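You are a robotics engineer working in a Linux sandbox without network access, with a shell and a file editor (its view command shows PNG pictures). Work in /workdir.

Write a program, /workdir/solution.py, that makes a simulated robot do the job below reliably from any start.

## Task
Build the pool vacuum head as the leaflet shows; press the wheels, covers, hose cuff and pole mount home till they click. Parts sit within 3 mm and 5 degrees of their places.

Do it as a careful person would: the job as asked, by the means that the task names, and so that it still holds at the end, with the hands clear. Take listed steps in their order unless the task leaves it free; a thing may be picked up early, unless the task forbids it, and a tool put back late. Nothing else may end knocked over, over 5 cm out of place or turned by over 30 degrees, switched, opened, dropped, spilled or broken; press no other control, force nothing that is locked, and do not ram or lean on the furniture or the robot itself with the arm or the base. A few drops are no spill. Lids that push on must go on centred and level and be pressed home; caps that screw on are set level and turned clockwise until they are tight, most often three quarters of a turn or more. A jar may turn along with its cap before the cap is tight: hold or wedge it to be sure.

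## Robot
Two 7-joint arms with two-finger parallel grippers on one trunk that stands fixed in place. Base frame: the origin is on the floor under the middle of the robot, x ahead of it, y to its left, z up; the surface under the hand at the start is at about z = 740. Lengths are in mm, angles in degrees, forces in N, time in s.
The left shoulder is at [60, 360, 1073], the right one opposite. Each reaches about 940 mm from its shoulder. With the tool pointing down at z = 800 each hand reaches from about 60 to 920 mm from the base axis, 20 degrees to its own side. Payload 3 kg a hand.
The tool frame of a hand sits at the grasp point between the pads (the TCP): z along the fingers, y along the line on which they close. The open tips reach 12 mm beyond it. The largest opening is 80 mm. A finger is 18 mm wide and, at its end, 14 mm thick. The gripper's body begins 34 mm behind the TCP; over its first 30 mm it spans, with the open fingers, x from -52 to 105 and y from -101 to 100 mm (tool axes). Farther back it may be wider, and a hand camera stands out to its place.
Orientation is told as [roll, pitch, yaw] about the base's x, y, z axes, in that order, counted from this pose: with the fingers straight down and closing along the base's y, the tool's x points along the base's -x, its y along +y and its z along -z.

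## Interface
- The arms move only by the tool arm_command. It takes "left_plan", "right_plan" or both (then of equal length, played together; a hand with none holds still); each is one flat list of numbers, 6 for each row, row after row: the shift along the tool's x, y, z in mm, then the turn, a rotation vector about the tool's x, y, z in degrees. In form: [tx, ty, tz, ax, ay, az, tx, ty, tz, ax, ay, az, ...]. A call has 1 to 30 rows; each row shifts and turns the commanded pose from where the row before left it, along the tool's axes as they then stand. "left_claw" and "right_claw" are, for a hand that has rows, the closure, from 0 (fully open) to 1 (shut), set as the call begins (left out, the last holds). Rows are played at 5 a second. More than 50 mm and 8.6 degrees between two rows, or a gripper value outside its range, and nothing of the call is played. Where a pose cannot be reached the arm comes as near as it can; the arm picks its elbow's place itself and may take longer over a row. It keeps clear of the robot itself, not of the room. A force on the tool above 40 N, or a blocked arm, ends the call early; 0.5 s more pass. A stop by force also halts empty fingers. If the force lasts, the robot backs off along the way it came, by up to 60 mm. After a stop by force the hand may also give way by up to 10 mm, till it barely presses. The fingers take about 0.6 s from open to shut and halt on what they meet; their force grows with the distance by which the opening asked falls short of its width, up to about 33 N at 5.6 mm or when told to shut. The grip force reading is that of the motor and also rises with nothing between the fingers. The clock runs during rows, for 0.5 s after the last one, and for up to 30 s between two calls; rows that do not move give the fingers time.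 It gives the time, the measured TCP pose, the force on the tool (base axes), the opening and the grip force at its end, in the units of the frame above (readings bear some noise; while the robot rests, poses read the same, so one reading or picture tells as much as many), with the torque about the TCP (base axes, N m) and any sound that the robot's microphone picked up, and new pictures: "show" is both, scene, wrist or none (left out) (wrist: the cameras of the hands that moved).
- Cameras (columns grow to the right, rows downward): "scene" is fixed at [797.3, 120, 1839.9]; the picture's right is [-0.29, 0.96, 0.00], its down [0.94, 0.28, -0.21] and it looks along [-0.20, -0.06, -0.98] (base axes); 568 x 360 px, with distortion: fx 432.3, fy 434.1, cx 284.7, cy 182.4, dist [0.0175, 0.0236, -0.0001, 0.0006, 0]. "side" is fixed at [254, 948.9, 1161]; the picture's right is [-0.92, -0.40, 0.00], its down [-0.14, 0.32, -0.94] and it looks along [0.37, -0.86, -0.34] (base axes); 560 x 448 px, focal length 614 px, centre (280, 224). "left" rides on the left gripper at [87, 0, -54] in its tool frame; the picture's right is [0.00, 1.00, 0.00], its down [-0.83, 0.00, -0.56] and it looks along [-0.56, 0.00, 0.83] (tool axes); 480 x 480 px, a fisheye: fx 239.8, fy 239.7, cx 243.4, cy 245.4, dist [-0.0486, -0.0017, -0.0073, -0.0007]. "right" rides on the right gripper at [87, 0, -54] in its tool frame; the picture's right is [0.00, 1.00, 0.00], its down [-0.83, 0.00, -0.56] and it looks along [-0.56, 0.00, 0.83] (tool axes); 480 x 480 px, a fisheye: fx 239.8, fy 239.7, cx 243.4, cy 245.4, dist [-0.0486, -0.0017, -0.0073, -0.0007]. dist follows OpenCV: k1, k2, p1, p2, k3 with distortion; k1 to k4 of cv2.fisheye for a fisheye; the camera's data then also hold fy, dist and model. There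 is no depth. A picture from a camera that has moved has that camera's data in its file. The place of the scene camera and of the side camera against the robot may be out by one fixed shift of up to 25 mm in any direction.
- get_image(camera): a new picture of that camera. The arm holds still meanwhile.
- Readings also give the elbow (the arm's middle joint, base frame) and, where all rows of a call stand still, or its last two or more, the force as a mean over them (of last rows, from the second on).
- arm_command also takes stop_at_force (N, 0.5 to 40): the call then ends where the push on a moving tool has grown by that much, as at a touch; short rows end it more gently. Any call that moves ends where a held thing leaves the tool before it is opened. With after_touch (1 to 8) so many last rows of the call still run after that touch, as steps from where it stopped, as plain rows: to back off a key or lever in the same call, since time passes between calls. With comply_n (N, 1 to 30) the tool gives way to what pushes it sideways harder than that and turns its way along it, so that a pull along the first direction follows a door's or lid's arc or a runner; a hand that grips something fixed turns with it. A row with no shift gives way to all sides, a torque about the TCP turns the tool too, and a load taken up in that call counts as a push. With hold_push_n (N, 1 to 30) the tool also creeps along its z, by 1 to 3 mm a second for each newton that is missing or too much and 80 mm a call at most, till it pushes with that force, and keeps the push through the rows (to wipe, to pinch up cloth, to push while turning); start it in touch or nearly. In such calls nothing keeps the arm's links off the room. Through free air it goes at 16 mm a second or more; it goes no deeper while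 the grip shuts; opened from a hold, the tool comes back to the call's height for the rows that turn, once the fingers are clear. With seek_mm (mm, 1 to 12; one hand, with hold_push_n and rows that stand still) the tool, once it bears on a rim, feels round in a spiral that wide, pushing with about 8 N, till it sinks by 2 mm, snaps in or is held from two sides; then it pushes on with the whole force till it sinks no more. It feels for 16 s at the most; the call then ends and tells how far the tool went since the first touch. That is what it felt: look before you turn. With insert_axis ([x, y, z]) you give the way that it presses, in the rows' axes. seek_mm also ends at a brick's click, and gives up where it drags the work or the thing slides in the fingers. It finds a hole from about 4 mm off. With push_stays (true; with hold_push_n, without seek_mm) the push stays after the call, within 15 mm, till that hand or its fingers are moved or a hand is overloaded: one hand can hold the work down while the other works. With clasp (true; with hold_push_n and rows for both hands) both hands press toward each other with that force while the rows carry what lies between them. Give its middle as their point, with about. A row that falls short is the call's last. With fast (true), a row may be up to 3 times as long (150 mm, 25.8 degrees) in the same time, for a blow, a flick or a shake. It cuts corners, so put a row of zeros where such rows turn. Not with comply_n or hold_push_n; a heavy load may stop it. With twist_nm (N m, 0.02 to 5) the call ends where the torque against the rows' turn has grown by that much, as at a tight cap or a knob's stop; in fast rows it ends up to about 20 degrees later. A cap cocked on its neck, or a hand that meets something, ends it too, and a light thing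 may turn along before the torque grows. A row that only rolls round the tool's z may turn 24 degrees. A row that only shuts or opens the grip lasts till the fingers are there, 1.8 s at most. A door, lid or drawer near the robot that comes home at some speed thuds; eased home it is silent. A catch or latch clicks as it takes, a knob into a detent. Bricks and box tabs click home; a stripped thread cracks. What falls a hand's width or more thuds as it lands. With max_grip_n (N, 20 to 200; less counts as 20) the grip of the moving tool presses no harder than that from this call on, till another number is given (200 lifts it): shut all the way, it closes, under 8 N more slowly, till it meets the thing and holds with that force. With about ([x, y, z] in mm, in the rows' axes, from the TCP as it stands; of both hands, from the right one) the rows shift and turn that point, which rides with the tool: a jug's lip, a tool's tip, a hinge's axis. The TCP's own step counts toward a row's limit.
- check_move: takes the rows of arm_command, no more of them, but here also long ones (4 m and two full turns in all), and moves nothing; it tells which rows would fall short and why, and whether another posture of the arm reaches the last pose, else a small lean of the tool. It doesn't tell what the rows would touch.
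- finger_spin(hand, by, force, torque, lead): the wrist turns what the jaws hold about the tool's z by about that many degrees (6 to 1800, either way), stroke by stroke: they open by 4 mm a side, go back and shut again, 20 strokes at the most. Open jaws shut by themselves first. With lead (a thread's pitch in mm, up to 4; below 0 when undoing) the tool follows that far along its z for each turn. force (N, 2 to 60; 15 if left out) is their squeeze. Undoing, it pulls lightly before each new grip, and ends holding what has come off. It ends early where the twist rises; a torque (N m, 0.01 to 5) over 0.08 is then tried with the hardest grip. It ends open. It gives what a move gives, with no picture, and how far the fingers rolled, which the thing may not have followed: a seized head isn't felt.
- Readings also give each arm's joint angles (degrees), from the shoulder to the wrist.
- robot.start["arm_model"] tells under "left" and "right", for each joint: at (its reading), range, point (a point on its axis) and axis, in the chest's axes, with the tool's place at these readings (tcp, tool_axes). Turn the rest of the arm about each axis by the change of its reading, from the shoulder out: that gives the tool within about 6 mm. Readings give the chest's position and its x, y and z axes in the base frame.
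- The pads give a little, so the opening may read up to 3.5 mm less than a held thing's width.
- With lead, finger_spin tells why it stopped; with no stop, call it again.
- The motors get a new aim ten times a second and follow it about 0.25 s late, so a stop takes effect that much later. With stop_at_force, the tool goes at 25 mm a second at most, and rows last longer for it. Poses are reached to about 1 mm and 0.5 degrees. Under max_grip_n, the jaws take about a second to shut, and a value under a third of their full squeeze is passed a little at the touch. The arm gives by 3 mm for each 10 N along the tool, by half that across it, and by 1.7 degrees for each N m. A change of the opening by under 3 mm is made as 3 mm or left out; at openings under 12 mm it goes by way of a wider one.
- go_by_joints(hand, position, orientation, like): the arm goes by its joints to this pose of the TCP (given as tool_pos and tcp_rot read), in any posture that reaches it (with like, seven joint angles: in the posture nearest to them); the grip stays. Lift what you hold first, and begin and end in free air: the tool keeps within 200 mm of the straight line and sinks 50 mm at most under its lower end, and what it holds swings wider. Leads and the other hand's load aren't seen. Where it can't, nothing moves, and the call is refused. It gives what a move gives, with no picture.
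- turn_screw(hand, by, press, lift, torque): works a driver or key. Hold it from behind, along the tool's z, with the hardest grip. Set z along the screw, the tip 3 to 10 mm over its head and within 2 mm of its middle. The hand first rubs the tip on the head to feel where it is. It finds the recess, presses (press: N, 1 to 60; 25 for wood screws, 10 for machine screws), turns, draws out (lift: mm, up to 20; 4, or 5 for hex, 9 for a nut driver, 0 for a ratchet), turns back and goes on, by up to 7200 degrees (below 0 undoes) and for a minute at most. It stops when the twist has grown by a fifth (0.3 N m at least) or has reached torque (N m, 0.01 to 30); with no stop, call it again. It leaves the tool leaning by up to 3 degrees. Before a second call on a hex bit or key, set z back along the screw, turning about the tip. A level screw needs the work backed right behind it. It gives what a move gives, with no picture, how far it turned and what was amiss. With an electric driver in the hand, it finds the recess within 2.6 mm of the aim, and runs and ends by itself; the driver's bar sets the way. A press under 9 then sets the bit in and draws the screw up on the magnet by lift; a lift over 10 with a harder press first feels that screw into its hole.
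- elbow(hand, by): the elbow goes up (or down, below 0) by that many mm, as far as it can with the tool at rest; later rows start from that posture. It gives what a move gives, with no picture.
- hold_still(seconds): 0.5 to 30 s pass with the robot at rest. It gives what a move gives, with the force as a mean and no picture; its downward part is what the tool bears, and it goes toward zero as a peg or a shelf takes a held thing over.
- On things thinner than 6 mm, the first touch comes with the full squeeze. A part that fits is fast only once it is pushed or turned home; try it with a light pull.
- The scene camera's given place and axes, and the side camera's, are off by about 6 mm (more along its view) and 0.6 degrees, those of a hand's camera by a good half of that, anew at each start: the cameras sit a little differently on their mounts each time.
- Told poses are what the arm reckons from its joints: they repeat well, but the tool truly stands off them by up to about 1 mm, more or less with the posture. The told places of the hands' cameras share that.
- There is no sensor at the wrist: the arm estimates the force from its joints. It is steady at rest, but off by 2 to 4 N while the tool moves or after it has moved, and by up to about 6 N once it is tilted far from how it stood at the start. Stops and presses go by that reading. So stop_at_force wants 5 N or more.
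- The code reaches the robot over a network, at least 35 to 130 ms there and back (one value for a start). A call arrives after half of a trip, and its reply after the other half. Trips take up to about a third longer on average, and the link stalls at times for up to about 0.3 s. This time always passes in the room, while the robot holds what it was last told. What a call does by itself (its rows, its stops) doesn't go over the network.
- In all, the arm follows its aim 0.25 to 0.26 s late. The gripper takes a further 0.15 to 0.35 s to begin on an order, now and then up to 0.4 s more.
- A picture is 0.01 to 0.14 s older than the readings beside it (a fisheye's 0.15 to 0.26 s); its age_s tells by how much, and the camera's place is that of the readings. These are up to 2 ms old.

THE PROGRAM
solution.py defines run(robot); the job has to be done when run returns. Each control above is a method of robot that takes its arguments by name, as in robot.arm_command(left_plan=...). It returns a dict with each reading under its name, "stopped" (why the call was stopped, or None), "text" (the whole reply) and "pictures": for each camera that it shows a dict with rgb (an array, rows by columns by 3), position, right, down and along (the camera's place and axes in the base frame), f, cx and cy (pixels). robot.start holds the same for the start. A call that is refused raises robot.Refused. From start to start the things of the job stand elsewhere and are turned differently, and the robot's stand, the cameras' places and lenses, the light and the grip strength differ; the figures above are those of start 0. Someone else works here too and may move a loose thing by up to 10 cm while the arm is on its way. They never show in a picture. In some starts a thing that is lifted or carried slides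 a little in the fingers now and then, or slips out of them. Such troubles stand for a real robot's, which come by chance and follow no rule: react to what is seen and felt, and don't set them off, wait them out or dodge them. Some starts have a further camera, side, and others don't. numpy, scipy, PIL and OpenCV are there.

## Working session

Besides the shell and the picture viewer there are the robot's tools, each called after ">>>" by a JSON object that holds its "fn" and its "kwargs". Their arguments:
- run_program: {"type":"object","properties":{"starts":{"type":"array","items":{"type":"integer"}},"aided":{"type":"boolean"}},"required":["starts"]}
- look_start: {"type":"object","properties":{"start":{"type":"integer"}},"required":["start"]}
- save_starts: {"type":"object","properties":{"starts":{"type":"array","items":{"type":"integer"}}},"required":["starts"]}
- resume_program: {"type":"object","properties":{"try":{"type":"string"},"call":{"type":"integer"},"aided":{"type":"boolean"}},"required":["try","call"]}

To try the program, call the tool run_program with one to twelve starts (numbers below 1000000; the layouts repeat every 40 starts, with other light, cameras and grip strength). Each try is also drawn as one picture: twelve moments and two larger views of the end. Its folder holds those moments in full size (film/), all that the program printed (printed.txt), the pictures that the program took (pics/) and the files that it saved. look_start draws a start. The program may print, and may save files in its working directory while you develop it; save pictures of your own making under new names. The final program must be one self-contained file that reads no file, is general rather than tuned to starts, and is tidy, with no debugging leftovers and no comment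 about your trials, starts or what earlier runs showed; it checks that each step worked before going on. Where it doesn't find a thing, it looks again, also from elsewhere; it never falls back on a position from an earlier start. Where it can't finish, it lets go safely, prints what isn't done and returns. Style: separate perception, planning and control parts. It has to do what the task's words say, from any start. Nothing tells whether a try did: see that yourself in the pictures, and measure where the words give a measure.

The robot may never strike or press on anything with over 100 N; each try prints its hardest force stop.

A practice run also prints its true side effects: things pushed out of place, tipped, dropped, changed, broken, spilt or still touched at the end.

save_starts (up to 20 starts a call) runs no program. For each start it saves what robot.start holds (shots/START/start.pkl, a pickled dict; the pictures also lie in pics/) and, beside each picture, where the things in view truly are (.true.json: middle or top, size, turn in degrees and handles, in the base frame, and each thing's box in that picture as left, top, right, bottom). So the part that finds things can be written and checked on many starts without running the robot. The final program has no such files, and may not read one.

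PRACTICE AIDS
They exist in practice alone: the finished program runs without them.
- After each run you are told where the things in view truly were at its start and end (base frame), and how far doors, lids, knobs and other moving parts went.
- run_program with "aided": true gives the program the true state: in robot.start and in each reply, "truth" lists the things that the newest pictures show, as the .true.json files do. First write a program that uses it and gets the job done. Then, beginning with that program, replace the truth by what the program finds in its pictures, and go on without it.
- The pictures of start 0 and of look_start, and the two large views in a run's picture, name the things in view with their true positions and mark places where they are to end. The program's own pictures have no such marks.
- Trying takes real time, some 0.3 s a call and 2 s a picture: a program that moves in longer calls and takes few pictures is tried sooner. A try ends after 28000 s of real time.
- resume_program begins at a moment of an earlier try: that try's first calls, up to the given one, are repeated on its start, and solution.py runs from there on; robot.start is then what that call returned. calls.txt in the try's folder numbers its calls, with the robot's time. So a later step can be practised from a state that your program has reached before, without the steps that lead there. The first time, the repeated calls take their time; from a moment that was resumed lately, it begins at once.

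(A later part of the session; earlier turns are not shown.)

```bash
cd /workdir; cat dev/src/32_find.py
```

```text
CREDIBLE = 0.3   # the least quality of a sighting that counts
UNUSUAL = 0.88   # the quality of a sighting in an unusual attitude is scaled by this


def around(place, half):
    """A square area of the bench: x from, to, y from, to."""
    return np.repeat(place[:2], 2) + half * np.array([-1, 1, -1, 1])


def colour_match(kind, pose, views):
    """How much of a thing's surface the views see, and how much of that has its colour.

    Faces that look sideways lie in the shade and count less.
    """
    points, normals = (values[:500] for values in kind.mesh.surface)
    seen, shown = [0.0], [0.0]
    lit = 0.3 + np.maximum(normals @ pose[2, :3], 0)
    for view in views:
        eye = apply(inv(pose), view.eye)
        facing = (unit(eye - points) * normals).sum(1)
        area = np.where(facing > 0.15, lit * facing * ~kind.mesh.hides(eye, points), 0)
        weight = area * view.sees(apply(pose, points)) / (area.sum() + 1e-9)
        seen.append(weight.sum())
        shown.append(weight @ view.sample(view.colours[kind.colour], view.project(apply(pose, points))))
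    return max(seen), sum(shown) / (sum(seen) + 1e-9)


def right_way_round(kind, pose, views):
    """1, or much less if a hollow thing shows the dark of its hollow where its top or a side wall should be."""
    if not kind.hollow:
        return 1.0
    half, worst = kind.mesh.corners.max(0), 1.0
    for normal, across in [(Z, X)] + [(side * X, Z) for side in (1, -1) if side * pose[2, 0] > 0.5]:
        rows = apply(pose, [[half * (normal + along * Y) + share * (half - 1.5) * across
                             for share in np.linspace(-1, 1, 5)] for along in np.linspace(-0.8, 0.8, 13)])
        shades = []
        for view in (view for view in views if unit(view.eye - pose[:3, 3]) @ pose[:3, :3] @ normal > 0.3):
            seen = view.sees(rows.reshape(-1, 3)).reshape(13, 5).all(1)
            red = view.sample(view.light, view.project(rows))[seen, :, 0]
            shades += list(red[:, 1:-1].min(1) / (red.max(1) + 1e-6))
        if len(shades) > 3:
            worst = min(worst, np.median(shades))
    return 0.2 + 0.8 * float(ramp(worst, 0.55, 0.8))


def best_views(views, pose, count=3):
    """The views that see a place from nearest by and most nearly from above."""
    around = pose[:3, 3] + 25 * np.array([X, -X, Y, -Y, 0 * Z])
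    worth = [view.sees(around).mean() * (view.eye - pose[:3, 3])[2] / ((view.eye - pose[:3, 3]) ** 2).sum()
             for view in views]
    return [views[i] for i in np.argsort(worth)[::-1][:count] if worth[i] > 0.4 * max(worth)]


def evidence(views, colour, grid):
    """How well the views bear out a colour at each point of a level grid, from -1 to 1."""
    total, weights = np.zeros(grid.shape[:2], np.float32), 1e-30
    for view in views:
        sight, ends = grid[1::3, 1::3] - view.eye, view.ground(grid[1::3, 1::3])
        weight = view.sees(ends.reshape(-1, 3)).reshape(ends.shape[:2]) * (sight[..., 2] / (sight ** 2).sum(2)) ** 4
        weight = cv2.resize(weight, grid.shape[1::-1], interpolation=cv2.INTER_NEAREST)
        total = total + weight * (2 * view.sample(view.colours[colour], view.project(grid)) - 1)
        weights = weights + weight
    return (total / weights).astype(np.float32)


def footprint(mesh, pose, pitch):
    """A filter that answers to the mesh's outline as seen from above."""
    half = int(mesh.radius / pitch) + 6
    inside = np.zeros((2 * half + 1,) * 2, np.uint8)
    cv2.fillConvexPoly(inside, cv2.convexHull(
        np.rint(16 * (apply(pose, mesh.corners)[:, :2] / pitch + half)).astype(np.int32)), 1, shift=4)
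    ring = ndimage.binary_dilation(inside, iterations=4) & (inside == 0)
    return (inside / inside.sum() - 0.5 * ring / ring.sum()).astype(np.float32)


def rough_poses(kind, views, area, rest, count):
    """Poses in one attitude where the kind's colour fills its footprint."""
    pitch = max(3.0, kind.mesh.radius / 45)
    margin = kind.mesh.radius * np.array([-1, 1, -1, 1])
    grid = plane_points(*np.add(area, margin), pitch) + rest[2, 3] * Z
    seen = evidence(views, kind.colour, grid)
    if kind.seats:  # a patch that is much wider than any part is something else
        disc = cv2.getStructuringElement(cv2.MORPH_ELLIPSE, (25, 25))
        seen[cv2.morphologyEx(np.uint8(seen > 0.2), cv2.MORPH_OPEN, disc) > 0] = 0
    yaws = np.arange(0, 360, 10)
    scores = np.array([cv2.filter2D(seen, -1, footprint(kind.mesh, turn(Z, yaw) @ rest, pitch),
                                    borderType=cv2.BORDER_CONSTANT) for yaw in yaws])
    best, poses = scores.max(0), []
    peaks = np.argwhere((best == ndimage.maximum_filter(best, 11)) & (best > (0.25 if kind is BODY else 0.55)))
    for row, column in sorted(peaks, key=lambda peak: -best[tuple(peak)])[:count]:
        here, tried = scores[:, row, column], []
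        for index in np.argsort(-here):
            pose = shift(*grid[row, column, :2]) @ turn(Z, yaws[index]) @ rest
            if here[index] > here.max() - 0.15 and len(tried) < 8 and all(
                    gap_between(kind.nearest_twin(pose, other), other)[1] > 0.7 * np.degrees(
                        min(16 / kind.mesh.radius + 0.15, 0.45)) for other in tried):
                tried.append(pose)
        poses += tried
    return poses


def tumbled_poses(kind, views, place, count=8):
    """Poses near a place, in any attitude, whose silhouettes fill most of the kind's colour and least else."""
    grid = plane_points(*around(place, 210), 1.5) + TABLE * Z
    votes = [evidence([view], kind.colour, grid) for view in views]
    points, normals = (values[:150] for values in kind.mesh.surface)

    def scores(spins, places):
        total, spots, faces = 0, points @ spins.mT + places[:, None], normals @ spins.mT
        for view, vote in zip(views, votes):
            sight = spots - view.eye
            stretch = (TABLE - view.eye[2]) / sight[..., 2]
            ends = view.eye[:2] + sight[..., :2] * stretch[..., None]
            area = np.maximum(-(faces * sight).sum(2), 0) * stretch ** 3 / np.linalg.norm(view.eye - place)
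            total = total + (area * view.sample(vote, (ends - grid[0, 0, :2]) / 1.5)).sum(1)
        return total

    random, kept = np.random.default_rng(0), 30
    spins = Rotation.random(4000, random).as_matrix()
    places = place + random.normal(0, 4 + kind.mesh.radius / 6, (4000, 3))
    places[:, 2] = TABLE + random.uniform(0, 35, 4000) - (spins[:, 2] @ points.T).min(1)
    best = np.argsort(-scores(spins, places))[:kept]
    for scale in (1.0, 0.7, 0.5, 0.3, 0.2):
        steps = random.normal(0, scale, (kept * 40, 6)) * np.tile(np.linspace(0, 1, 40), kept)[:, None]
        spins = Rotation.from_rotvec(0.3 * steps[:, 3:]).as_matrix() @ spins[best].repeat(40, 0)
        places = places[best].repeat(40, 0) + 6 * steps[:, :3]
        score = scores(spins, places)
        best = 40 * np.arange(kept) + score.reshape(kept, 40).argmax(1)
    return [frame(places[i], spins[i, :, 0], spins[i, :, 2]) for i in best[np.argsort(-score[best])][:count]]


@dataclass
class Sighting:
    """A kind at a pose, and how well the pictures show it there, from 0 to 1."""
    kind: Kind
    pose: np.ndarray
    quality: float

    def overlaps(self, other):
        for one, two in ((self, other), (other, self)):
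            low, high = two.kind.mesh.corners.min(0), two.kind.mesh.corners.max(0)
            core = apply(inv(two.pose) @ one.pose, 0.7 * one.kind.mesh.surface[0])
            if ((core > low) & (core < high)).all(1).mean() > 0.3:
                return True
        return False

    def stands_out(self, views, others):
        """Whether a view shows some of its colour where neither its blockers nor the others account for it."""
        points = apply(self.pose, self.kind.mesh.surface[0][:200])
        return any(view.past(others).sees(view.ground(points))
                   @ view.sample(view.colours[self.kind.colour], view.project(points)) > 0.2 * len(points)
                   for view in views)

    def can_lie_by(self, body):
        """Whether the part is on the bench, and neither floats nor reaches well into it or the body's plate."""
        corners = apply(inv(body.pose) @ self.pose, self.kind.mesh.corners)
        over_plate = (np.abs(corners[:, :2]) < (146, 76)).all(1)
        over_slot = (np.abs(np.abs(corners[:, :2]) - FORKS[-1]) < (12, 26)).all(1)
        on_bench = (self.pose[:2, 3] > BENCH[::2]).all() and (self.pose[:2, 3] < BENCH[1::2]).all()
        clearance = (corners[:, 2] - PLATE * (over_plate & ~over_slot)).min()
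        return on_bench and -3.5 < clearance < (25 if over_plate.any() else 14)


def sight(kind, pose, views, spread, reach):
    """Fits a kind near a pose and judges the fit by its edges and its colour."""
    fit = fit_edges(kind.mesh, pose, views, spread, reach)
    seen, shown = colour_match(kind, fit.pose, views)
    enough = 0.15 if kind is BODY else 0.5
    steepness = max((unit(view.eye - fit.pose[:3, 3])[2] for view in views), default=0)
    quality = fit.support * shown * min(1.0, seen / enough) * float(ramp(steepness, 0.3, 0.55))
    return Sighting(kind, kind.nearest_twin(fit.pose, pose), quality * right_way_round(kind, fit.pose, views))


def sight_lying(kind, pose, views, play):
    """Sights a thing that lies about this far from a pose, and settles it on the table if it fits."""
    nearest = min(np.linalg.norm(view.eye - pose[:3, 3]) for view in views)
    angle = np.degrees(play / kind.mesh.radius)
    tilt = 0.3 if len(kind.ups) == 1 else angle
    free = sight(kind, pose, views, [play, play, play / 2, tilt, tilt, 1.5 * angle], 4 + 400 * play / nearest)
    up = max((twin[:3, :3] @ up for twin in kind.turns for up in kind.ups), key=lambda up: up @ free.pose[2, :3])
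    if kind.is_round and abs(up[2]) < 0.99:
        up = np.r_[unit(free.pose[2, :2]) * np.hypot(*up[:2]), up[2]]
    rest = swing(free.pose[:3, :3] @ up, Z) @ free.pose
    rest[:3, 3] = *free.pose[:2, 3], TABLE - (kind.mesh.corners @ rest[2, :3]).min() * bool(kind.seats)
    if gap_between(rest, free.pose)[0] > 6 or gap_between(rest, free.pose)[1] > 10:
        return free
    level = min(0.5, 30 / kind.mesh.radius)
    settled = sight(kind, rest, views, [2, 2, 0.5, level, level, angle / 2], 4 + 400 / nearest)
    settled.quality *= 1.1
    return max(free, settled, key=lambda one: one.quality)


def attitudes(kind, thorough):
    """The resting poses over the table's origin in which a kind is looked for, the usual one first."""
    heights = (0, PLATE, 2 * PLATE) if thorough and kind.seats else (0,)
    return [raised(kind.resting(up), TABLE + height) for up in kind.ups for height in heights]


def look_alikes(kind, pose):
    """Poses that are easily mistaken for this one: turned about the thing's axes, rolled, or higher up."""
    length = np.eye(3)[np.ptp(kind.mesh.corners, axis=0).argmax()]
    turned = [pose @ turn(axis, angle) for axis in (X, Y, Z) for angle in (-15, 15, -45, 45, 90, 180)]
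    rolled = [raised(pose @ turn(length, angle), height) for angle in range(0, 360, 30) for height in (0, 7)]
    return turned + rolled * (not kind.is_round) + [raised(pose, height) for height in (-8, 0, 8, 16)]


def sight_past(known, kind, pose, views):
    """Sights a kind near a rough pose, past the known things. The body takes its seated parts along."""
    riders = [thing for thing in known if kind is BODY and thing.state == "seated"]
    one = Sighting(kind, pose, 0.0)
    for _ in range(2 if riders else 1):
        blockers = [Thing(thing.kind, one.pose @ thing.kind.seats[thing.seat]) if thing in riders else thing
                    for thing in known]
        if near := best_views([view.past(blockers) for view in views], one.pose):
            one = sight_lying(kind, one.pose, near, 5 + kind.mesh.radius / 30)
    return one


def leading(sightings, kind, count):
    """The best sightings of a kind that lie apart."""
    chosen = []
    for one in sorted(sightings, key=lambda one: -one.quality):
        if one.kind is kind and all(gap_between(one.pose, other.pose)[0] > 40 for other in chosen):
            chosen.append(one)
    return [one for one in chosen[:count] if one.quality > 0.05]


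def find(kinds, views, known, area, thorough):
    """Looks for one thing of each listed kind, all of one family, where no known thing is.

    The family's other kinds are tried too, so that none of them is taken for what is wanted.
    """
    family = kinds[0].family
    alike = [thing for thing in known
             if family == "paper" or thing.kind.family in (family, "paper") or thing.state == "held"]
    masked, open_views = ([view.past(things) for view in views] for things in (alike, known))
    body = next((thing for thing in known if thing.kind is BODY), None)
    sightings = []

    def try_poses(kind, poses, trust):
        for pose in poses:
            sightings.append(sight_past(known, kind, pose, views))
            sightings[-1].quality *= trust

    for kind in (kind for kind in KINDS if kind.family == family):
        for rank, rest in enumerate(attitudes(kind, thorough and kind in kinds)):
            try_poses(kind, rough_poses(kind, masked, area, rest, len(kinds) + 1),
                      (UNUSUAL if rank else 1.0) * (1.0 if kind in kinds else 0.8))
        for seat in kind.seats if body and kind in kinds else ():
            pose = body.pose @ raised(seat, 3.0 * kind.clicks)
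            seen, shown = colour_match(kind, pose, open_views)
            if seen > 0.3 and shown > 0.5:
                sightings.append(sight(kind, pose, best_views(open_views, pose), [1, 1, 2, 3, 3, 3], 6))
        if kind is BODY:  # its two ends look much the same
            try_poses(kind, [one.pose @ turn(Z, 180) for one in leading(sightings, kind, 1)], 1.0)
        if thorough and kind.seats and kind in kinds:
            for one in leading(sightings, kind, 2 + kinds.count(kind)):
                try_poses(kind, tumbled_poses(kind, best_views(masked, one.pose), one.pose[:3, 3]), UNUSUAL)
            for one in leading(sightings, kind, 1 + kinds.count(kind)):
                try_poses(kind, look_alikes(kind, one.pose), UNUSUAL)
    wanted, found = list(kinds), []
    for one in sorted(sightings, key=lambda one: -one.quality):
        if one.quality <= CREDIBLE or any(one.overlaps(other) for other in found + alike):
            continue
        if body and one.kind.seats and not (one.can_lie_by(body) and one.stands_out(masked, found)):
            continue
        if one.kind in wanted:
            wanted.remove(one.kind)
            found.append(one)
        elif one.kind not in kinds:
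            alike.append(one)
    return found


def camera_mount(views, body):
    """How a hand's camera truly sits against its told pose, from views of the body at rest.

    Returns the mount and the worst misfit of a view, in units of what a view may be out.
    """
    body, unknowns = frame((*body[:2, 3], TABLE), body[:3, 0], Z), np.zeros(9)
    prior = np.array([4, 4, 6, 0.4, 0.4, 0.4, 20, 20, 5])

    def model(values):
        return step_pose(values[:6]), shift(*values[6:8]) @ body @ turn(Z, values[8])

    def misfits(values):
        mount, pose = model(values)
        seen = [told @ mount @ relative for told, relative, _ in samples]
        return np.concatenate([values / prior] + [
            weight @ np.r_[(one - pose)[:3, 3], pose_step(one @ inv(pose))[3:]]
            for one, (_, _, weight) in zip(seen, samples)])

    for play, reach in ((7.0, 16), (3.0, 6)):
        mount, pose = model(unknowns)
        samples, spread = [], play * np.array([1, 1, 1, 0.15, 0.15, 0.2])
        for view in views:
            view.pose = view.told @ mount
            fit = fit_edges(BODY.mesh, pose, [view], spread, reach)
            if fit.support > 0.35 and fit.count > 100:
                wobble = 0.3 + np.linalg.norm(view.eye - pose[:3, 3]) / 700
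                noise = inv(fit.information + np.diag(spread ** -2)) + np.diag([wobble] * 3 + [0.1] * 3) ** 2
                samples.append((view.told, inv(view.pose) @ fit.pose, np.linalg.cholesky(inv(noise)).T))
        if len(samples) < max(3, len(views) - 3):
            return np.eye(4), np.inf
        unknowns = least_squares(misfits, unknowns, loss="soft_l1", f_scale=2).x
    return model(unknowns)[0], np.abs(misfits(unknowns)[9:]).max()


@dataclass
class Hold:
    """A part in a hand: its grasp as last seen, and as the pads took it or it last slid to."""
    thing: Thing
    grasp: Grasp
    anchor: np.ndarray
    tries: int = 3   # how often more the part is taken onward in this grasp before it is laid down

    SLIDES = [(0, 0, 0), (7, 0, 0), (-7, 0, 0), (0, 7, 0), (0, -7, 0), (0, 0, 14), (0, 0, -14),
              (14, 0, 0), (-14, 0, 0), (0, -14, 0), (0, 0, 30), (0, 0, -30)]  # x, z and pitch

    @classmethod
    def taken(cls, thing, pose, tool, grasp, gap):
        """The hold on a part that lay at this pose when the fingers shut on it."""
        if grasp.rough:
            return cls(thing, Grasp(inv(pose) @ tool, gap, rough=True), inv(pose) @ tool, tries=0)
        if thing.kind is WEIGHT and grasp.width < 20 and (gap < 16.6) != (grasp.width < 17):
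            grasp = Grasp(turn(Y, 90) @ grasp.pose, 34 - grasp.width)  # it lay on its other face
            pose = pose @ turn(Y, -90)
        hold = cls(thing, grasp, grasp.pose)
        hold.anchor = hold.squared(inv(thing.kind.nearest_twin(pose, tool @ inv(grasp.pose))) @ tool)
        hold.grasp = Grasp(hold.anchor, grasp.width)
        return hold

    def squared(self, grip):
        """The pads centre and square a part; only its place in their plane is left to chance."""
        closing = self.anchor[:3, 1]
        if self.thing.kind is POLE_MOUNT:
            closing = unit(grip[:3, 1] * [1, 1, 0])
        square = swing(grip[:3, 1], closing) @ grip
        square[:3, 3] = grip[:3, 3] - closing * (closing @ grip[:3, 3])
        return square

    def see(self, tool, views, height=None):
        """Fits the part in the fingers and tells whether it is there; height is its felt z, if any."""
        kind, pose = self.thing.kind, tool @ inv(self.anchor)
        twist = np.r_[0, 0, 0, np.abs(self.anchor[2, :3])] * (kind is POLE_MOUNT)
        firm = 2.5 * twist + [0.6, 0.4, 0.6, 0.25, 0.7, 0.25]
        loose = 5 * twist + [4, 0.4, 4, 0.25, 7, 0.25]
        if height is not None:
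            pose, firm[[0, 2, 4]] = raised(pose, height - pose[2, 3]), (2.0, 0.3, 1.5)
        best = fit_edges(kind.mesh, pose, views, firm, 5, tool)
        stayed = best.support
        for x, z, pitch in self.SLIDES:
            slid = Fit(tool @ shift(x, 0, z) @ turn(Y, pitch) @ inv(self.anchor))
            for spread, reach in ((loose, 22), (np.minimum(loose, 2), 6)):
                slid = fit_edges(kind.mesh, tool @ inv(self.squared(inv(slid.pose) @ tool)), views, spread, reach, tool)
            if slid.support > max(stayed + 0.07, best.support):
                best = slid
            if best.support == stayed > 0.46 or best.support > 0.7:
                break
        self.grasp = Grasp(inv(kind.nearest_twin(best.pose, pose)) @ tool, self.grasp.width)
        self.thing.pose = tool @ inv(self.grasp.pose)
        if best.support > stayed or height is not None or kind is POLE_MOUNT:
            self.anchor = self.squared(self.grasp.pose)
        return best.support * right_way_round(kind, self.thing.pose, views) > 0.3


class Scene:
    """What is known of all the things on the table."""

    def __init__(self):
        parts = [Thing(kind) for kind in LEAFLET_ORDER for _ in kind.seats]
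        self.body, self.leaflet = Thing(BODY), Thing(LEAFLET)
        self.things = [self.body, self.leaflet, Thing(HOLDER)] + parts

    def among(self, *states):
        return [thing for thing in self.things if thing.state in states]

    def besides(self, thing=None):
        """All that stands on the table but this thing, as far as its place is known."""
        return [other for other in self.among("loose", "seated", "lost")
                if other is not thing and other.pose is not None]

    def free_seats(self, kind):
        taken = [thing.seat for thing in self.among("seated") if thing.kind is kind]
        return [seat for seat in range(len(kind.seats)) if seat not in taken]

    def unlatched(self):
        return [thing for thing in self.among("seated") if thing.unlatched]

    def note_pop(self, place):
        """A catch was heard to let go: it may be that of any fitted part near this place."""
        for thing in self.among("seated"):
            distance = np.linalg.norm(apply(thing.pose, thing.kind.mesh.surface[0]) - place, axis=1).min()
            thing.unlatched |= thing.kind.clicks and distance < 70

    def next_kind(self):
        """What the leaflet fits next."""
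        return next(kind for kind in LEAFLET_ORDER if self.free_seats(kind))

    def strays(self):
        """The loose parts that lie on the body."""
        return [thing for thing in self.among("loose") if thing.kind.seats
                and (np.abs((inv(self.body.pose) @ thing.pose)[:2, 3]) < (160, 90)).all()]

    def place(self, thing, pose):
        """Notes where a thing lies. What sits on the body goes with it, and it is never taken to turn round."""
        if thing is self.body and self.among("seated") and pose[:3, 0] @ thing.pose[:3, 0] < 0:
            pose = pose @ turn(Z, 180)
        thing.pose, thing.state, thing.vain_searches = pose, "loose", 0
        for part in self.among("seated"):
            part.pose = self.body.pose @ part.kind.seats[part.seat]

    def views_of(self, thing, views):
        others = [other for other in self.among("loose", "seated", "held") if other is not thing]
        return [view.past(others) for view in views]

    def follow(self, thing, views, play=3.0):
        """Fits a thing anew near its known pose; it counts as lost if the views don't show it there."""
        one = sight_lying(thing.kind, thing.pose, self.views_of(thing, views), play)
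        twins = [other for other in self.among("seated") if other.kind is thing.kind]
        if one.quality > CREDIBLE and not any(one.overlaps(twin) for twin in twins):
            self.place(thing, one.pose)
        else:
            thing.state = "lost"
        return thing.state == "loose"

    def sits(self, thing, views):
        """Whether the views, taken from different heights, show a part in its seat and not on top of it."""
        seat = self.body.pose @ thing.kind.seats[thing.seat]
        one = sight(thing.kind, seat, self.views_of(thing, views), [1.5, 1.5, 2.5, 3, 3, 2], 8)
        x, y, z = (one.pose - seat)[:3, 3]
        return one.quality > CREDIBLE and np.hypot(x, y) < 5 and z < 2 and gap_between(seat, one.pose)[1] < 15

    def share_seen(self, thing, views):
        return colour_match(thing.kind, thing.pose, self.views_of(thing, views))[0]

    def is_missing(self, thing, view):
        """Whether a thing's place is in plain sight and has little of its colour."""
        near = np.linalg.norm(view.eye - thing.pose[:3, 3]) < 280 + thing.kind.mesh.radius
        seen, shown = colour_match(thing.kind, thing.pose, self.views_of(thing, [view]))
        return near and seen > 0.7 and shown < 0.3

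    def review(self, view, but=None):
        """Follows the body, and what has left its place, in a view taken for another end."""
        body, followed = self.body, [self.body.state != "lost"]
        plain = unit(view.eye - body.pose[:3, 3])[2] > 0.55 and self.share_seen(body, [view]) > 0.35
        for thing in self.among("loose"):
            if thing is not but and (self.is_missing(thing, view) or thing is body and plain):
                followed.append(self.follow(thing, [view], 4.0))
        if not all(followed):
            self.search([view], around(view.eye, 220))

    def search(self, views, area=BENCH, thorough=False, families=("blue", "paper", "brown", "yellow", "plain")):
        """Looks for lost things, family by family, the large ones first."""
        area = np.clip(area, np.repeat(BENCH[::2], 2), np.repeat(BENCH[1::2], 2))
        for family in families:
            lost = [thing for thing in self.among("lost") if thing.kind.family == family]
            if lost:
                known = self.among("loose", "seated", "held")
                for one in find([thing.kind for thing in lost], views, known, area, thorough):
                    self.place(self.claimant(one), one.pose)

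    def claimant(self, sighting):
        """The lost thing that a sighting is taken for: of its kind, the one last seen nearest to it."""
        return min((thing for thing in self.among("lost") if thing.kind is sighting.kind),
                   key=lambda thing: np.inf if thing.pose is None else gap_between(thing.pose, sighting.pose)[0])
```

```bash
cd /workdir; cat dev/src/50_control.py; cat dev/src/20_models.py
```

```text
# ======================================================================================
# Control
# ======================================================================================

class Setback(Exception):
    """A step did not go as planned. The job goes on from how things stand."""


@contextmanager
def noting_setbacks():
    try:
        yield
    except Setback as setback:
        print(f"Setback: {setback}.")


class Rig:
    """The robot's readings and moves, and what its hands hold."""

    STILL = [0.0] * 6

    def __init__(self, robot, scene):
        self.robot, self.scene, self.readings = robot, scene, robot.start
        self.arms = {hand: Arm(robot.start["arm_model"][hand], robot.start["chest position"]) for hand in OTHER}
        self.mounts = {hand: np.eye(4) for hand in OTHER}
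        self.aims = {hand: self.tool(hand) for hand in OTHER}  # the commanded poses, from which rows count
        self.holds = {}
        self.clicks = 0

    def tool(self, hand):
        pose = shift(*self.readings[f"{hand}_tool_pos"])
        pose[:3, :3] = Rotation.from_euler("xyz", self.readings[f"{hand}_tcp_rot"], degrees=True).as_matrix()
        return pose @ TOOL_DOWN

    def posture(self, hand):
        return np.array(self.readings[f"{hand}_joint angles"], float)

    def gap(self, hand):
        return self.readings[f"{hand}_finger_gap"]

    def boxes(self, hand):
        hold = self.holds.get(hand)
        return load_boxes(hold.thing.kind, hold.grasp.pose, self.gap(hand)) if hold else hand_boxes(self.gap(hand))

    def call(self, control, **arguments):
        """Runs a control, keeps track of the held parts and returns whether it ran to its end."""
        try:
            self.readings = control(**arguments)
        except self.robot.Refused:
            return False
        if "left the tool" in str(self.readings["stopped"]):  # the fingers may still be shutting on nothing
            later = self.robot.hold_still(seconds=1)
            self.readings = self.readings | {name: later[name] for name in later if name.endswith("finger_gap")}
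        sounds = "".join(line for line in self.readings["text"].splitlines() if line.startswith("heard"))
        self.clicks += "snap" in sounds or "click" in sounds
        for hand in OTHER if "pop" in sounds else ():
            self.scene.note_pop(self.tool(hand)[:3, 3])
        for hand, hold in list(self.holds.items()):
            hold.thing.pose = self.tool(hand) @ inv(hold.grasp.pose)
            if self.gap(hand) < hold.grasp.width - 6:  # the fingers have it by something else, if at all
                hold.tries = 0
            if self.gap(hand) < 1:
                del self.holds[hand]
                self.aims[hand] = self.tool(hand)
                hold.thing.state, hold.thing.pose[2, 3] = "lost", TABLE + 10
                raise Setback(f"the {hold.thing.kind.name} slipped out of the fingers")
        return not self.readings["stopped"]

    def glide(self, hand, goal, pace=25.0, touch=12.0):
        """Moves in a straight line, pace mm a row, and returns False if it meets something."""
        start = self.aims[hand] if max(gap_between(self.aims[hand], self.tool(hand))) < 8 else self.tool(hand)
        way, spin = np.split(pose_step(inv(start) @ goal), 2)
        count = int(max(np.linalg.norm(way) / pace, np.linalg.norm(spin) / 4)) + 1
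        rows = [np.r_[apply(turn(spin, -i / count), way), spin] / count for i in range(count)]
        arrived = all(self.call(self.robot.arm_command, stop_at_force=touch,
                                **{f"{hand}_plan": np.concatenate(rows[i:i + 30]).tolist()})
                      for i in range(0, count, 30))
        share = 1.0 if arrived else (inv(start) @ self.tool(hand))[:3, 3] @ way / (way @ way + 1e-9)
        self.aims[hand] = start @ shift(*share * way) @ turn(spin, np.clip(share, 0, 1))
        return arrived

    def reach(self, hand, goal, **options):
        """A glide that has to arrive."""
        for _ in range(2):
            self.glide(hand, goal, **options)
            if max(gap_between(self.tool(hand), goal)) < 2.5:
                return
        raise Setback(f"the {hand} hand was held up on its way")

    @contextmanager
    def approach(self, hand, gate, tool):
        """Takes a hand to the gate of a tool pose, for the steps within.

        If they are set back, the hand returns to the gate and the pose is noted as a failure.
        """
        self.arms[hand].failures.append(tool)
        self.travel(hand, gate, tool)
        try:
            yield
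        except Setback:
            self.glide(hand, gate, touch=20)
            raise
        self.arms[hand].failures.pop()

    def set_jaws(self, hand, gap):
        """Opens or shuts the fingers and waits till they stand still."""
        for _ in range(3):
            before = self.gap(hand)
            self.call(self.robot.arm_command, **{f"{hand}_plan": self.STILL * 3, f"{hand}_claw": 1 - gap / 80})
            gripping = gap == 0 and self.readings[f"{hand}_grasp_force"] > 15 and abs(self.gap(hand) - before) < 0.5
            if abs(self.gap(hand) - gap) < 3 or gripping:
                return

    def release(self, hand):
        self.set_jaws(hand, self.holds.pop(hand).grasp.gap)

    def look(self, *hands):
        """Views of these hands' cameras."""
        self.call(self.robot.arm_command, show="wrist", **{f"{hand}_plan": self.STILL for hand in hands})
        return [View(self.readings["pictures"][hand], self.mounts[hand],
                     [(own_hand_mesh(self.gap(hand)), self.tool(hand)),
                      (boxes_mesh(hand_boxes(self.gap(OTHER[hand]))), self.tool(OTHER[hand]))])
                for hand in hands]

    def see_hold(self, hand, views, height=None):
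        """Measures how the part sits in the hand; a grasp that can't be made out is given up."""
        hold = self.holds[hand]
        if not hold.see(self.tool(hand), views, height):
            hold.tries = 0
            raise Setback(f"the {hold.thing.kind.name} can't be made out in the fingers")

    def travel(self, hand, goal, toward=None):
        """Takes a hand through free air to a pose, in a posture from which it can go on toward another."""
        arm = self.arms[hand]
        like = None if toward is None else arm.posture(toward)[0]
        posture = arm.posture(goal, like)[0]
        if posture is None:
            raise Setback(f"the {hand} hand can't reach there")
        if OTHER[hand] not in self.holds:
            self.park(OTHER[hand])
        self.travel_to_posture(hand, posture)

    def park(self, hand):
        if np.abs(self.posture(hand) - self.arms[hand].parked).max() > 8:
            self.travel_to_posture(hand, self.arms[hand].parked)

    def travel_to_posture(self, hand, goal):
        arm, other = self.arms[hand], OTHER[hand]
        obstacles = Obstacles(self.scene.besides())
        for _ in range(3):
            if obstacles.distance(self.tool(hand), self.boxes(hand), BERTH) < 0.7 * BERTH:
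                self.glide(hand, raised(self.tool(hand), 35))
        for _ in range(3):
            planner = PathPlanner(arm, self.boxes(hand), obstacles,
                                  self.arms[other], self.posture(other), self.boxes(other))
            start = self.posture(hand)
            for path in itertools.islice(planner.paths(start, goal), 6):
                if all(self.go_by_joints(hand, posture) for posture in path):
                    return
                if np.abs(self.posture(hand) - start).max() > 1:
                    break
            else:
                break
        raise Setback(f"the {hand} arm found no free way")

    def go_by_joints(self, hand, posture):
        tool = self.arms[hand].forward(posture)[0][0]
        with warnings.catch_warnings(action="ignore"):
            angles = Rotation.from_matrix((tool @ TOOL_DOWN)[:3, :3]).as_euler("xyz", degrees=True)
        self.call(self.robot.go_by_joints, hand=hand, position=tool[:3, 3].tolist(),
                  orientation=angles.tolist(), like=posture.tolist())
        arrived = max(gap_between(self.tool(hand), tool)) < 5
        self.aims[hand] = tool if arrived else self.tool(hand)
        return arrived


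class Insertion:
    """The last stretch of a held part's way into its seat, by sight and by touch."""

    OFFSETS = [(0, 0), (0, 0), (1, 1), (-1, -1), (1, -1), (-1, 1)]   # of the tries, from where the seat is seen

    def __init__(self, rig, hand, seat):
        self.rig, self.hand, self.scene, self.hold = rig, hand, rig.scene, rig.holds[hand]
        self.kind, self.clicks = self.hold.thing.kind, rig.clicks
        self.place = self.kind.seats[seat]

    @property
    def seat(self):
        return self.scene.body.pose @ self.place

    @property
    def clicked(self):
        return self.rig.clicks > self.clicks

    @property
    def height(self):
        """How far the part is above its seat."""
        return self.hold.thing.pose[2, 3] - self.seat[2, 3]

    def tool_for(self, pose):
        """The tool's pose that puts the part where it would be at home if its seat were moved to this pose."""
        home = self.kind.nearest_twin(self.seat, self.hold.thing.pose) @ self.hold.grasp.pose
        return pose @ inv(self.seat) @ home

    def tool_over(self, height, offset=(0, 0)):
        """The tool's pose that holds the part this high over its seat, and this far along the body's axes."""
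        return self.tool_for(self.scene.body.pose @ shift(*offset, height) @ self.place)

    def see(self, height=None):
        """Measures the part in the hand and the body under it in one picture."""
        view, = self.rig.look(self.hand)
        self.rig.see_hold(self.hand, [view], height)
        stayed = self.scene.follow(self.scene.body, [view], 4.0)
        self.scene.review(view, but=self.scene.body)
        if not stayed:
            raise Setback("the body is no longer where it was")

    def line_up(self):
        """Comes down to just above the seat's rim, correcting the aim from two pictures."""
        for above in (7, 2.5):
            self.see()
            planner = PartPlanner(self.rig.arms, self.scene, self.hold.thing)
            if planner.seat_cost(self.hand, self.tool_over(0), self.hold.grasp, -0.5) == np.inf:
                raise Setback(f"the {self.kind.name} can't be brought to its seat as it is")
            self.rig.reach(self.hand, self.tool_over(self.kind.rims[0] + above), pace=12, touch=7)

    def feel_in(self):
        """Lowers the part gently. Where it catches, it is lifted, seen anew and tried a little to one side."""
        rig, hand = self.rig, self.hand
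        for attempt, offset in enumerate(self.OFFSETS):
            if attempt:
                rim = min(self.kind.rims, key=lambda rim: abs(rim - self.height))
                error = self.height - rim
                rig.glide(hand, raised(rig.aims[hand], max(-error, 0) + 3.5), pace=3)
                self.see(self.hold.thing.pose[2, 3] - error if abs(error) < 3.5 else None)
                rig.glide(hand, self.tool_over(self.height, offset), pace=1.5, touch=6)
            rig.glide(hand, self.tool_over(-3, offset), pace=1.0, touch=6)
            if self.press_home():
                return True
        self.hold.tries = 0
        return False

    def lean_in(self):
        """Dips one corner past the rim, slides it against both walls there, then rights the part."""
        rig, hand, rim = self.rig, self.hand, self.kind.rims[-1]
        play, lead = 1.5 + rim / 9, rim / 3

        def leaning(sides, play, height):
            return self.tool_for(corner_first(self.kind, self.seat, sides, play, height))

        sides = min(itertools.product((1, -1), repeat=2),
                    key=lambda sides: rig.arms[hand].posture(leaning(sides, play, rim))[1])
        rig.reach(hand, leaning(sides, play, rim + 2.5), pace=4, touch=7)
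        rig.glide(hand, leaning(sides, play, rim - 3 * lead), pace=1.0, touch=6)
        height = (rig.tool(hand) - leaning(sides, 0, 0))[2, 3]
        if height > rim - lead / 4:
            return False
        rig.glide(hand, leaning(sides, -2, max(height + 0.3, rim - lead)), pace=1.0)
        if rig.glide(hand, leaning(sides, -1.5, rim - 2 * lead), pace=1.0):
            rig.glide(hand, self.tool_over(rim - 2 * lead), pace=2.0)
        return self.press_home()

    def press_home(self):
        """Presses a part that has entered its seat, harder each time, till it clicks; tells if it lies deep."""
        rig, hand = self.rig, self.hand
        if self.height < 0.6 * self.kind.rims[-1]:
            for force in (22, 31, 35) if self.kind.clicks else (6,):
                if not self.clicked:
                    rig.glide(hand, raised(rig.aims[hand], -self.height - 22), pace=1.0, touch=force)
        return self.clicked or self.height < 2.0


# ======================================================================================
# Models of the things and of the hand
# ======================================================================================

TABLE = 740.0
BENCH = (200.0, 1040.0, -730.0, 730.0)  # where things are looked for: x from, to, y from, to
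PLATE = 13.0                            # the top of the body's plate, above the table
FORKS = [(x, y) for x in (-122.0, 122.0) for y in (-46.0, 46.0)]
POCKETS = [(x, y) for x in (-68.0, 68.0) for y in (-33.7, 33.7)]
PORT, SOCKET = (0.0, -26.0), (0.0, 44.0)
CAMERA_X = 87.0                         # a hand's camera, from the tool's axis
OTHER = {"left": "right", "right": "left"}


@dataclass(eq=False)
class Grasp:
    """The tool's pose in a part's frame, and the part's width between the pads."""
    pose: np.ndarray
    width: float
    cost: float = 0.0
    rough: bool = False   # the pads don't square the part, so it can only be laid down again

    @property
    def gap(self):
        """How far the jaws are open on their way to the part."""
        return min(80.0, self.width + (7.0 if self.rough else 12.0))


@dataclass(eq=False)
class Kind:
    """A kind of thing: its looks, how it lies and is held, and where it goes on the body."""
    name: str
    colour: str
    mesh: Mesh
    turns: list                                  # the turns that leave it as it is
    ups: list                                    # its directions that point up at rest, the usual first
    grasps: list = field(default_factory=list)
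    seats: list = field(default_factory=list)    # its places in the body's frame
    rims: tuple = ()                             # how far above its seat it can catch, highest first
    clicks: bool = False
    snug_corner: tuple = None                    # of a foot that fits too closely to go in straight
    hollow: bool = False                         # the foot goes over its seat's wall, not inside it

    @property
    def family(self):
        """Kinds of one family can't be told apart safely by colour alone."""
        return "plain" if self.colour in ("white", "grey", "black") else self.colour

    @property
    def is_round(self):
        return len(self.turns) > 4

    def resting(self, up):
        """Its pose on a floor at z = 0 with this direction pointing up."""
        pose = swing(up, Z)
        return raised(pose, -apply(pose, self.mesh.corners)[:, 2].min())

    def nearest_twin(self, pose, model):
        """Of the poses that look the same as this one, the one most like the model."""
        twin = max((pose @ one for one in self.turns), key=lambda p: (p * model)[:3, :3].sum())
        if self.is_round:
            twin[:3, :3] = swing(model[:3, 2], twin[:3, 2])[:3, :3] @ model[:3, :3]
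        return twin


@dataclass(eq=False)
class Thing:
    """One thing. It is loose, held, seated, or lost; a lost one keeps the pose it had last."""
    kind: Kind
    pose: np.ndarray = None
    state: str = "lost"
    seat: int = None
    clicked: bool = False    # since it was put in its seat
    unlatched: bool = False  # it is seated, but its catch has not taken, or may have let go
    vain_searches: int = 0


def grasps(point, approach, closing, width, cost=0.0, pitches=(0,)):
    """Grasps both ways round and pitched about the closing line, all with the tips equally deep."""
    straight = frame(point, np.cross(closing, approach), approach)
    found = []
    for flip, pitch in itertools.product((0, 180), pitches):
        tips = 12 * np.cos(np.radians(pitch)) + 9 * abs(np.sin(np.radians(pitch)))
        pose = backed(straight @ turn(Z, flip), tips - 12) @ turn(Y, pitch)
        found.append(Grasp(pose, width, cost + (pitch / 20) ** 2))
    return found


def body_mesh():
    stacks = [capped(rectangle(150.2, 80.2, 8.3, 16), rectangle(150.2, 80.2, PLATE, 16))]
    slot = np.array([rectangle(8.3, 22.2, PLATE + 0.01), rectangle(8.2, 22.1, PLATE + 0.01),
                     rectangle(8.2, 22.1, PLATE - 0.2)])
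    prong = np.array([[4.3, PLATE, 0], [13, PLATE, 0], [8.9, 30, 0], [6.1, 30, 0], [4.3, 26.3, 0]])
    for place in FORKS:
        stacks.append(apply(shift(*place), slot))
        for side in (-10.9, 10.9):
            cheek = shift(*place) @ shift(x=side)
            stacks.append(apply(cheek, block(2.6, 4.5, PLATE, 18.9)))
            stacks += [apply(cheek @ frame((0, 0, 0), way * Y, way * X),
                             capped(prong - 2.6 * Z, prong + 2.6 * Z)) for way in (1, -1)]
    for x, y in POCKETS:
        stacks.append(apply(shift(x, y), fence((10, 31.1), (12.6, 33.7), PLATE, 18.85)[2:]))
        if y > 0:
            stacks.append(apply(shift(x), fence((12, 67), (12.6, 67.5), PLATE, 18.85)[:4]))
    ring = [(20.3, PLATE), (20.2, PLATE), (20.2, 24.8), (16.7, 24.8), (16.7, PLATE)]
    stacks.append(apply(shift(*PORT), lathe(ring)))
    stacks.append(apply(shift(*SOCKET), fence((20.45, 13.6), (23.1, 16.25), PLATE, 21.9)))
    return Mesh(*stacks)


def holder_mesh():
    cheek = capped(rectangle(2.5, 15, 6), rectangle(2.5, 10, 37))
    return Mesh(block(58, 64, 0, 6), *[apply(shift(x, y), cheek)
                                       for x in (-41, -19, 19, 41) for y in (-34, 34)])


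def leaflet_mesh():
    section = np.array([[-98, 0, 0], [96.5, 0, 0], [54, 265, 0]])
    return Mesh(apply(frame((0, 0, 0), Y, X), capped(section - 210 * Z, section + 210 * Z)))


def wheel_mesh():
    half = [(21.5, 6.0), (20.5, 6.9), (16.9, 6.9), (16.9, 3.4), (3.1, 3.4), (3.1, 14.3), (0, 14.3)]
    return Mesh(lathe([(r, -z) for r, z in half[::-1]] + half))


def cover_mesh():
    hollow = [rectangle(0, 0, 7.7), rectangle(13.9, 68.6, 7.7), rectangle(13.9, 68.6, -10.2)]
    shell = [rectangle(16.4, 71.2, -10.2), rectangle(16.3, 71.1, 9.4), rectangle(15.5, 70.3, 10.2)]
    return Mesh(np.array(hollow + shell + [rectangle(0, 0, 10.2)]))


def cuff_mesh():
    return Mesh(lathe([(13.9, -12), (13.9, -29.6), (14.6, -29.6), (16.05, -28), (16.05, -17),
                       (21.6, -17), (21.6, -11.5), (19.2, -11.5), (18.1, 29.3), (15.5, 29.3),
                       (15.5, -12)]))


def pole_mount_mesh():
    ears = [apply(shift(x), block(2, 8.1, -37.7, -15)) for x in (-15.7, 15.7)]
    tube = lathe([(12.3, -37.7), (12.3, -10.4), (13.8, -10.4), (13.75, 49.6), (11, 49.6), (11, 20)])
    return Mesh(bevelled_block(19.8, 12.95, -50, -37.7, 0.65), tube, *ears)


SAME = [np.eye(4)]
HALF_TURN = [np.eye(4), turn(Z, 180)]
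ROUND = [turn(Z, angle) for angle in range(0, 360, 15)]
PITCHES = (0, -15, 15, -30, 30)

BODY = Kind("body", "blue", body_mesh(), SAME, [Z])
HOLDER = Kind("wheel holder", "brown", holder_mesh(), HALF_TURN, [Z])
LEAFLET = Kind("leaflet", "paper", leaflet_mesh(), SAME, [Z])
WHEEL = Kind(
    "wheel", "white", wheel_mesh(), ROUND + [one @ turn(X, 180) for one in ROUND],
    ups=[Z, unit([0.41, 0, 1]), X],
    grasps=(grasps((0, 0, 3.5), -Z, Y, 43, pitches=PITCHES) + grasps((22, 0, 0), -X, Z, 13.5)
            + grasps((4, 0, 0), -X, Y, 43, cost=4)),
    seats=[frame((x, y, 22.6), -Z, X) for x, y in FORKS], rims=(28.0, 10.4), clicks=True)
WEIGHT = Kind(
    "weight", "grey", Mesh(bevelled_block(8.9, 30.05, -8.2, 8.2, 1.1)),
    HALF_TURN + [turn(X, 180), turn(Y, 180)], ups=[Z, X],
    grasps=(grasps((0, 0, 11.5), -Z, X, 18, pitches=PITCHES)
            + grasps((0, 0, 7), -Z, X, 18, cost=0.5, pitches=PITCHES)
            + grasps((6, 0, 0), -X, Z, 16, cost=1, pitches=PITCHES)
            + grasps((6, 0, 0), -X, Y, 60, cost=1, pitches=PITCHES)
            + grasps((0, 0, 7), -Z, Y, 60, cost=3, pitches=PITCHES)),
    seats=[shift(x, y, PLATE + 8.1) for x, y in POCKETS], rims=(5.9,), snug_corner=(8.9, 30.05, -8.2))
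COVER = Kind(
    "cover", "yellow", cover_mesh(), HALF_TURN, ups=[Z, -Z, X],
    grasps=(grasps((0, 0, 8), -Z, X, 33, pitches=PITCHES)
            + grasps((0, 45, 8), -Z, X, 33, cost=3, pitches=PITCHES)
            + grasps((0, 30, -6), Z, X, 33, cost=1, pitches=PITCHES)
            + grasps((2, 62, 0), -X, Z, 20.5, cost=2, pitches=PITCHES)),
    seats=[shift(x, 0, PLATE + 10.2) for x, y in POCKETS if y > 0], rims=(16.3, 5.9), clicks=True,
    snug_corner=(13.9, 68.6, -10.2), hollow=True)
CUFF = Kind(
    "hose cuff", "white", cuff_mesh(), ROUND, ups=[unit([1, 0, -0.07]), Z, -Z],
    grasps=(grasps((0, 0, 24), -Z, Y, 37, pitches=(0, -15, 15))
            + grasps((0, 0, -1.5), -X, Y, 38, pitches=PITCHES)
            + grasps((0, 0, 23), -X, Y, 36.5, cost=1, pitches=PITCHES)
            + grasps((0, 0, -30.5), Z, Y, 32, cost=2)
            + grasps((12, 0, 0), -X, Z, 59, cost=4)),
    seats=[shift(*PORT, 41.8)], rims=(12.6,), clicks=True)
POLE_MOUNT = Kind(
    "pole mount", "black", pole_mount_mesh(), HALF_TURN, ups=[unit([0, 1, 0.015]), X, Z],
    grasps=(grasps((0, 0, 45), -Z, X, 27.5, pitches=(0, -15, 15))
            + [one for roll in range(0, 180, 15) for z, cost in ((2, 0), (40, 1.5))
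               for one in grasps((0, 0, z), apply(turn(Z, roll), -Y), apply(turn(Z, roll), X), 27.5,
                                 cost + (roll > 0), PITCHES if roll % 90 == 0 else (0,))]),
    seats=[shift(*SOCKET, PLATE + 50)], rims=(8.9,), clicks=True, snug_corner=(19.8, 12.95, -50))
LEAFLET_ORDER = [WHEEL, WEIGHT, COVER, CUFF, POLE_MOUNT]
KINDS = [BODY, LEAFLET, HOLDER] + LEAFLET_ORDER


def hand_boxes(gap, shut=None):
    """The hand as boxes in the tool's frame, each as its lowest and its highest corner.

    With shut, the fingers' boxes take in their way from the one opening to the other.
    """
    inner, outer = (gap if shut is None else shut) / 2, gap / 2
    boxes = [[(-21, -104, -62), (21, 104, -34)], [(-32, -104, -102), (32, 104, -62)],
             [(-52, -17, -77), (0, 17, -41)], [(-47, -47, -260), (47, 47, -102)],
             [(-70, -75, -145), (0, 75, -106)], [(25, -6, -96), (80, 6, -66)],
             [(72, -18, -79), (108, 18, -54)], [(84, -18, -54), (103, 18, -43)]]
    for half, thick, back, front in ((9, 14.5, 2, 12), (9.5, 20, -8, 2), (10.5, 27, -34, -8)):
        boxes += [[(-half, inner, back), (half, outer + thick, front)],
                  [(-half, -outer - thick, back), (half, -inner, front)]]
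    return np.array(boxes, float)


def boxes_mesh(boxes):
    return Mesh(*[block(*(high - low)[:2] / 2, low[2], high[2]) + (low + high) / 2 * [1, 1, 0]
                  for low, high in boxes])


@lru_cache(maxsize=None)
def hand_outline(gap):
    """Points along all the edges of the hand's boxes."""
    mesh = boxes_mesh(hand_boxes(gap))
    return np.concatenate([np.linspace(a, b, int(np.linalg.norm(b - a) / 7) + 2)
                           for a, b in zip(mesh.start, mesh.end)])


def own_hand_mesh(gap):
    """What a hand's camera has of its own hand in sight, a little oversize."""
    boxes = hand_boxes(gap)[[0, 1, -6, -5, -4, -3, -2, -1]]
    return boxes_mesh(boxes + [[-1, 0, 0], [1, 0, 1]])
```

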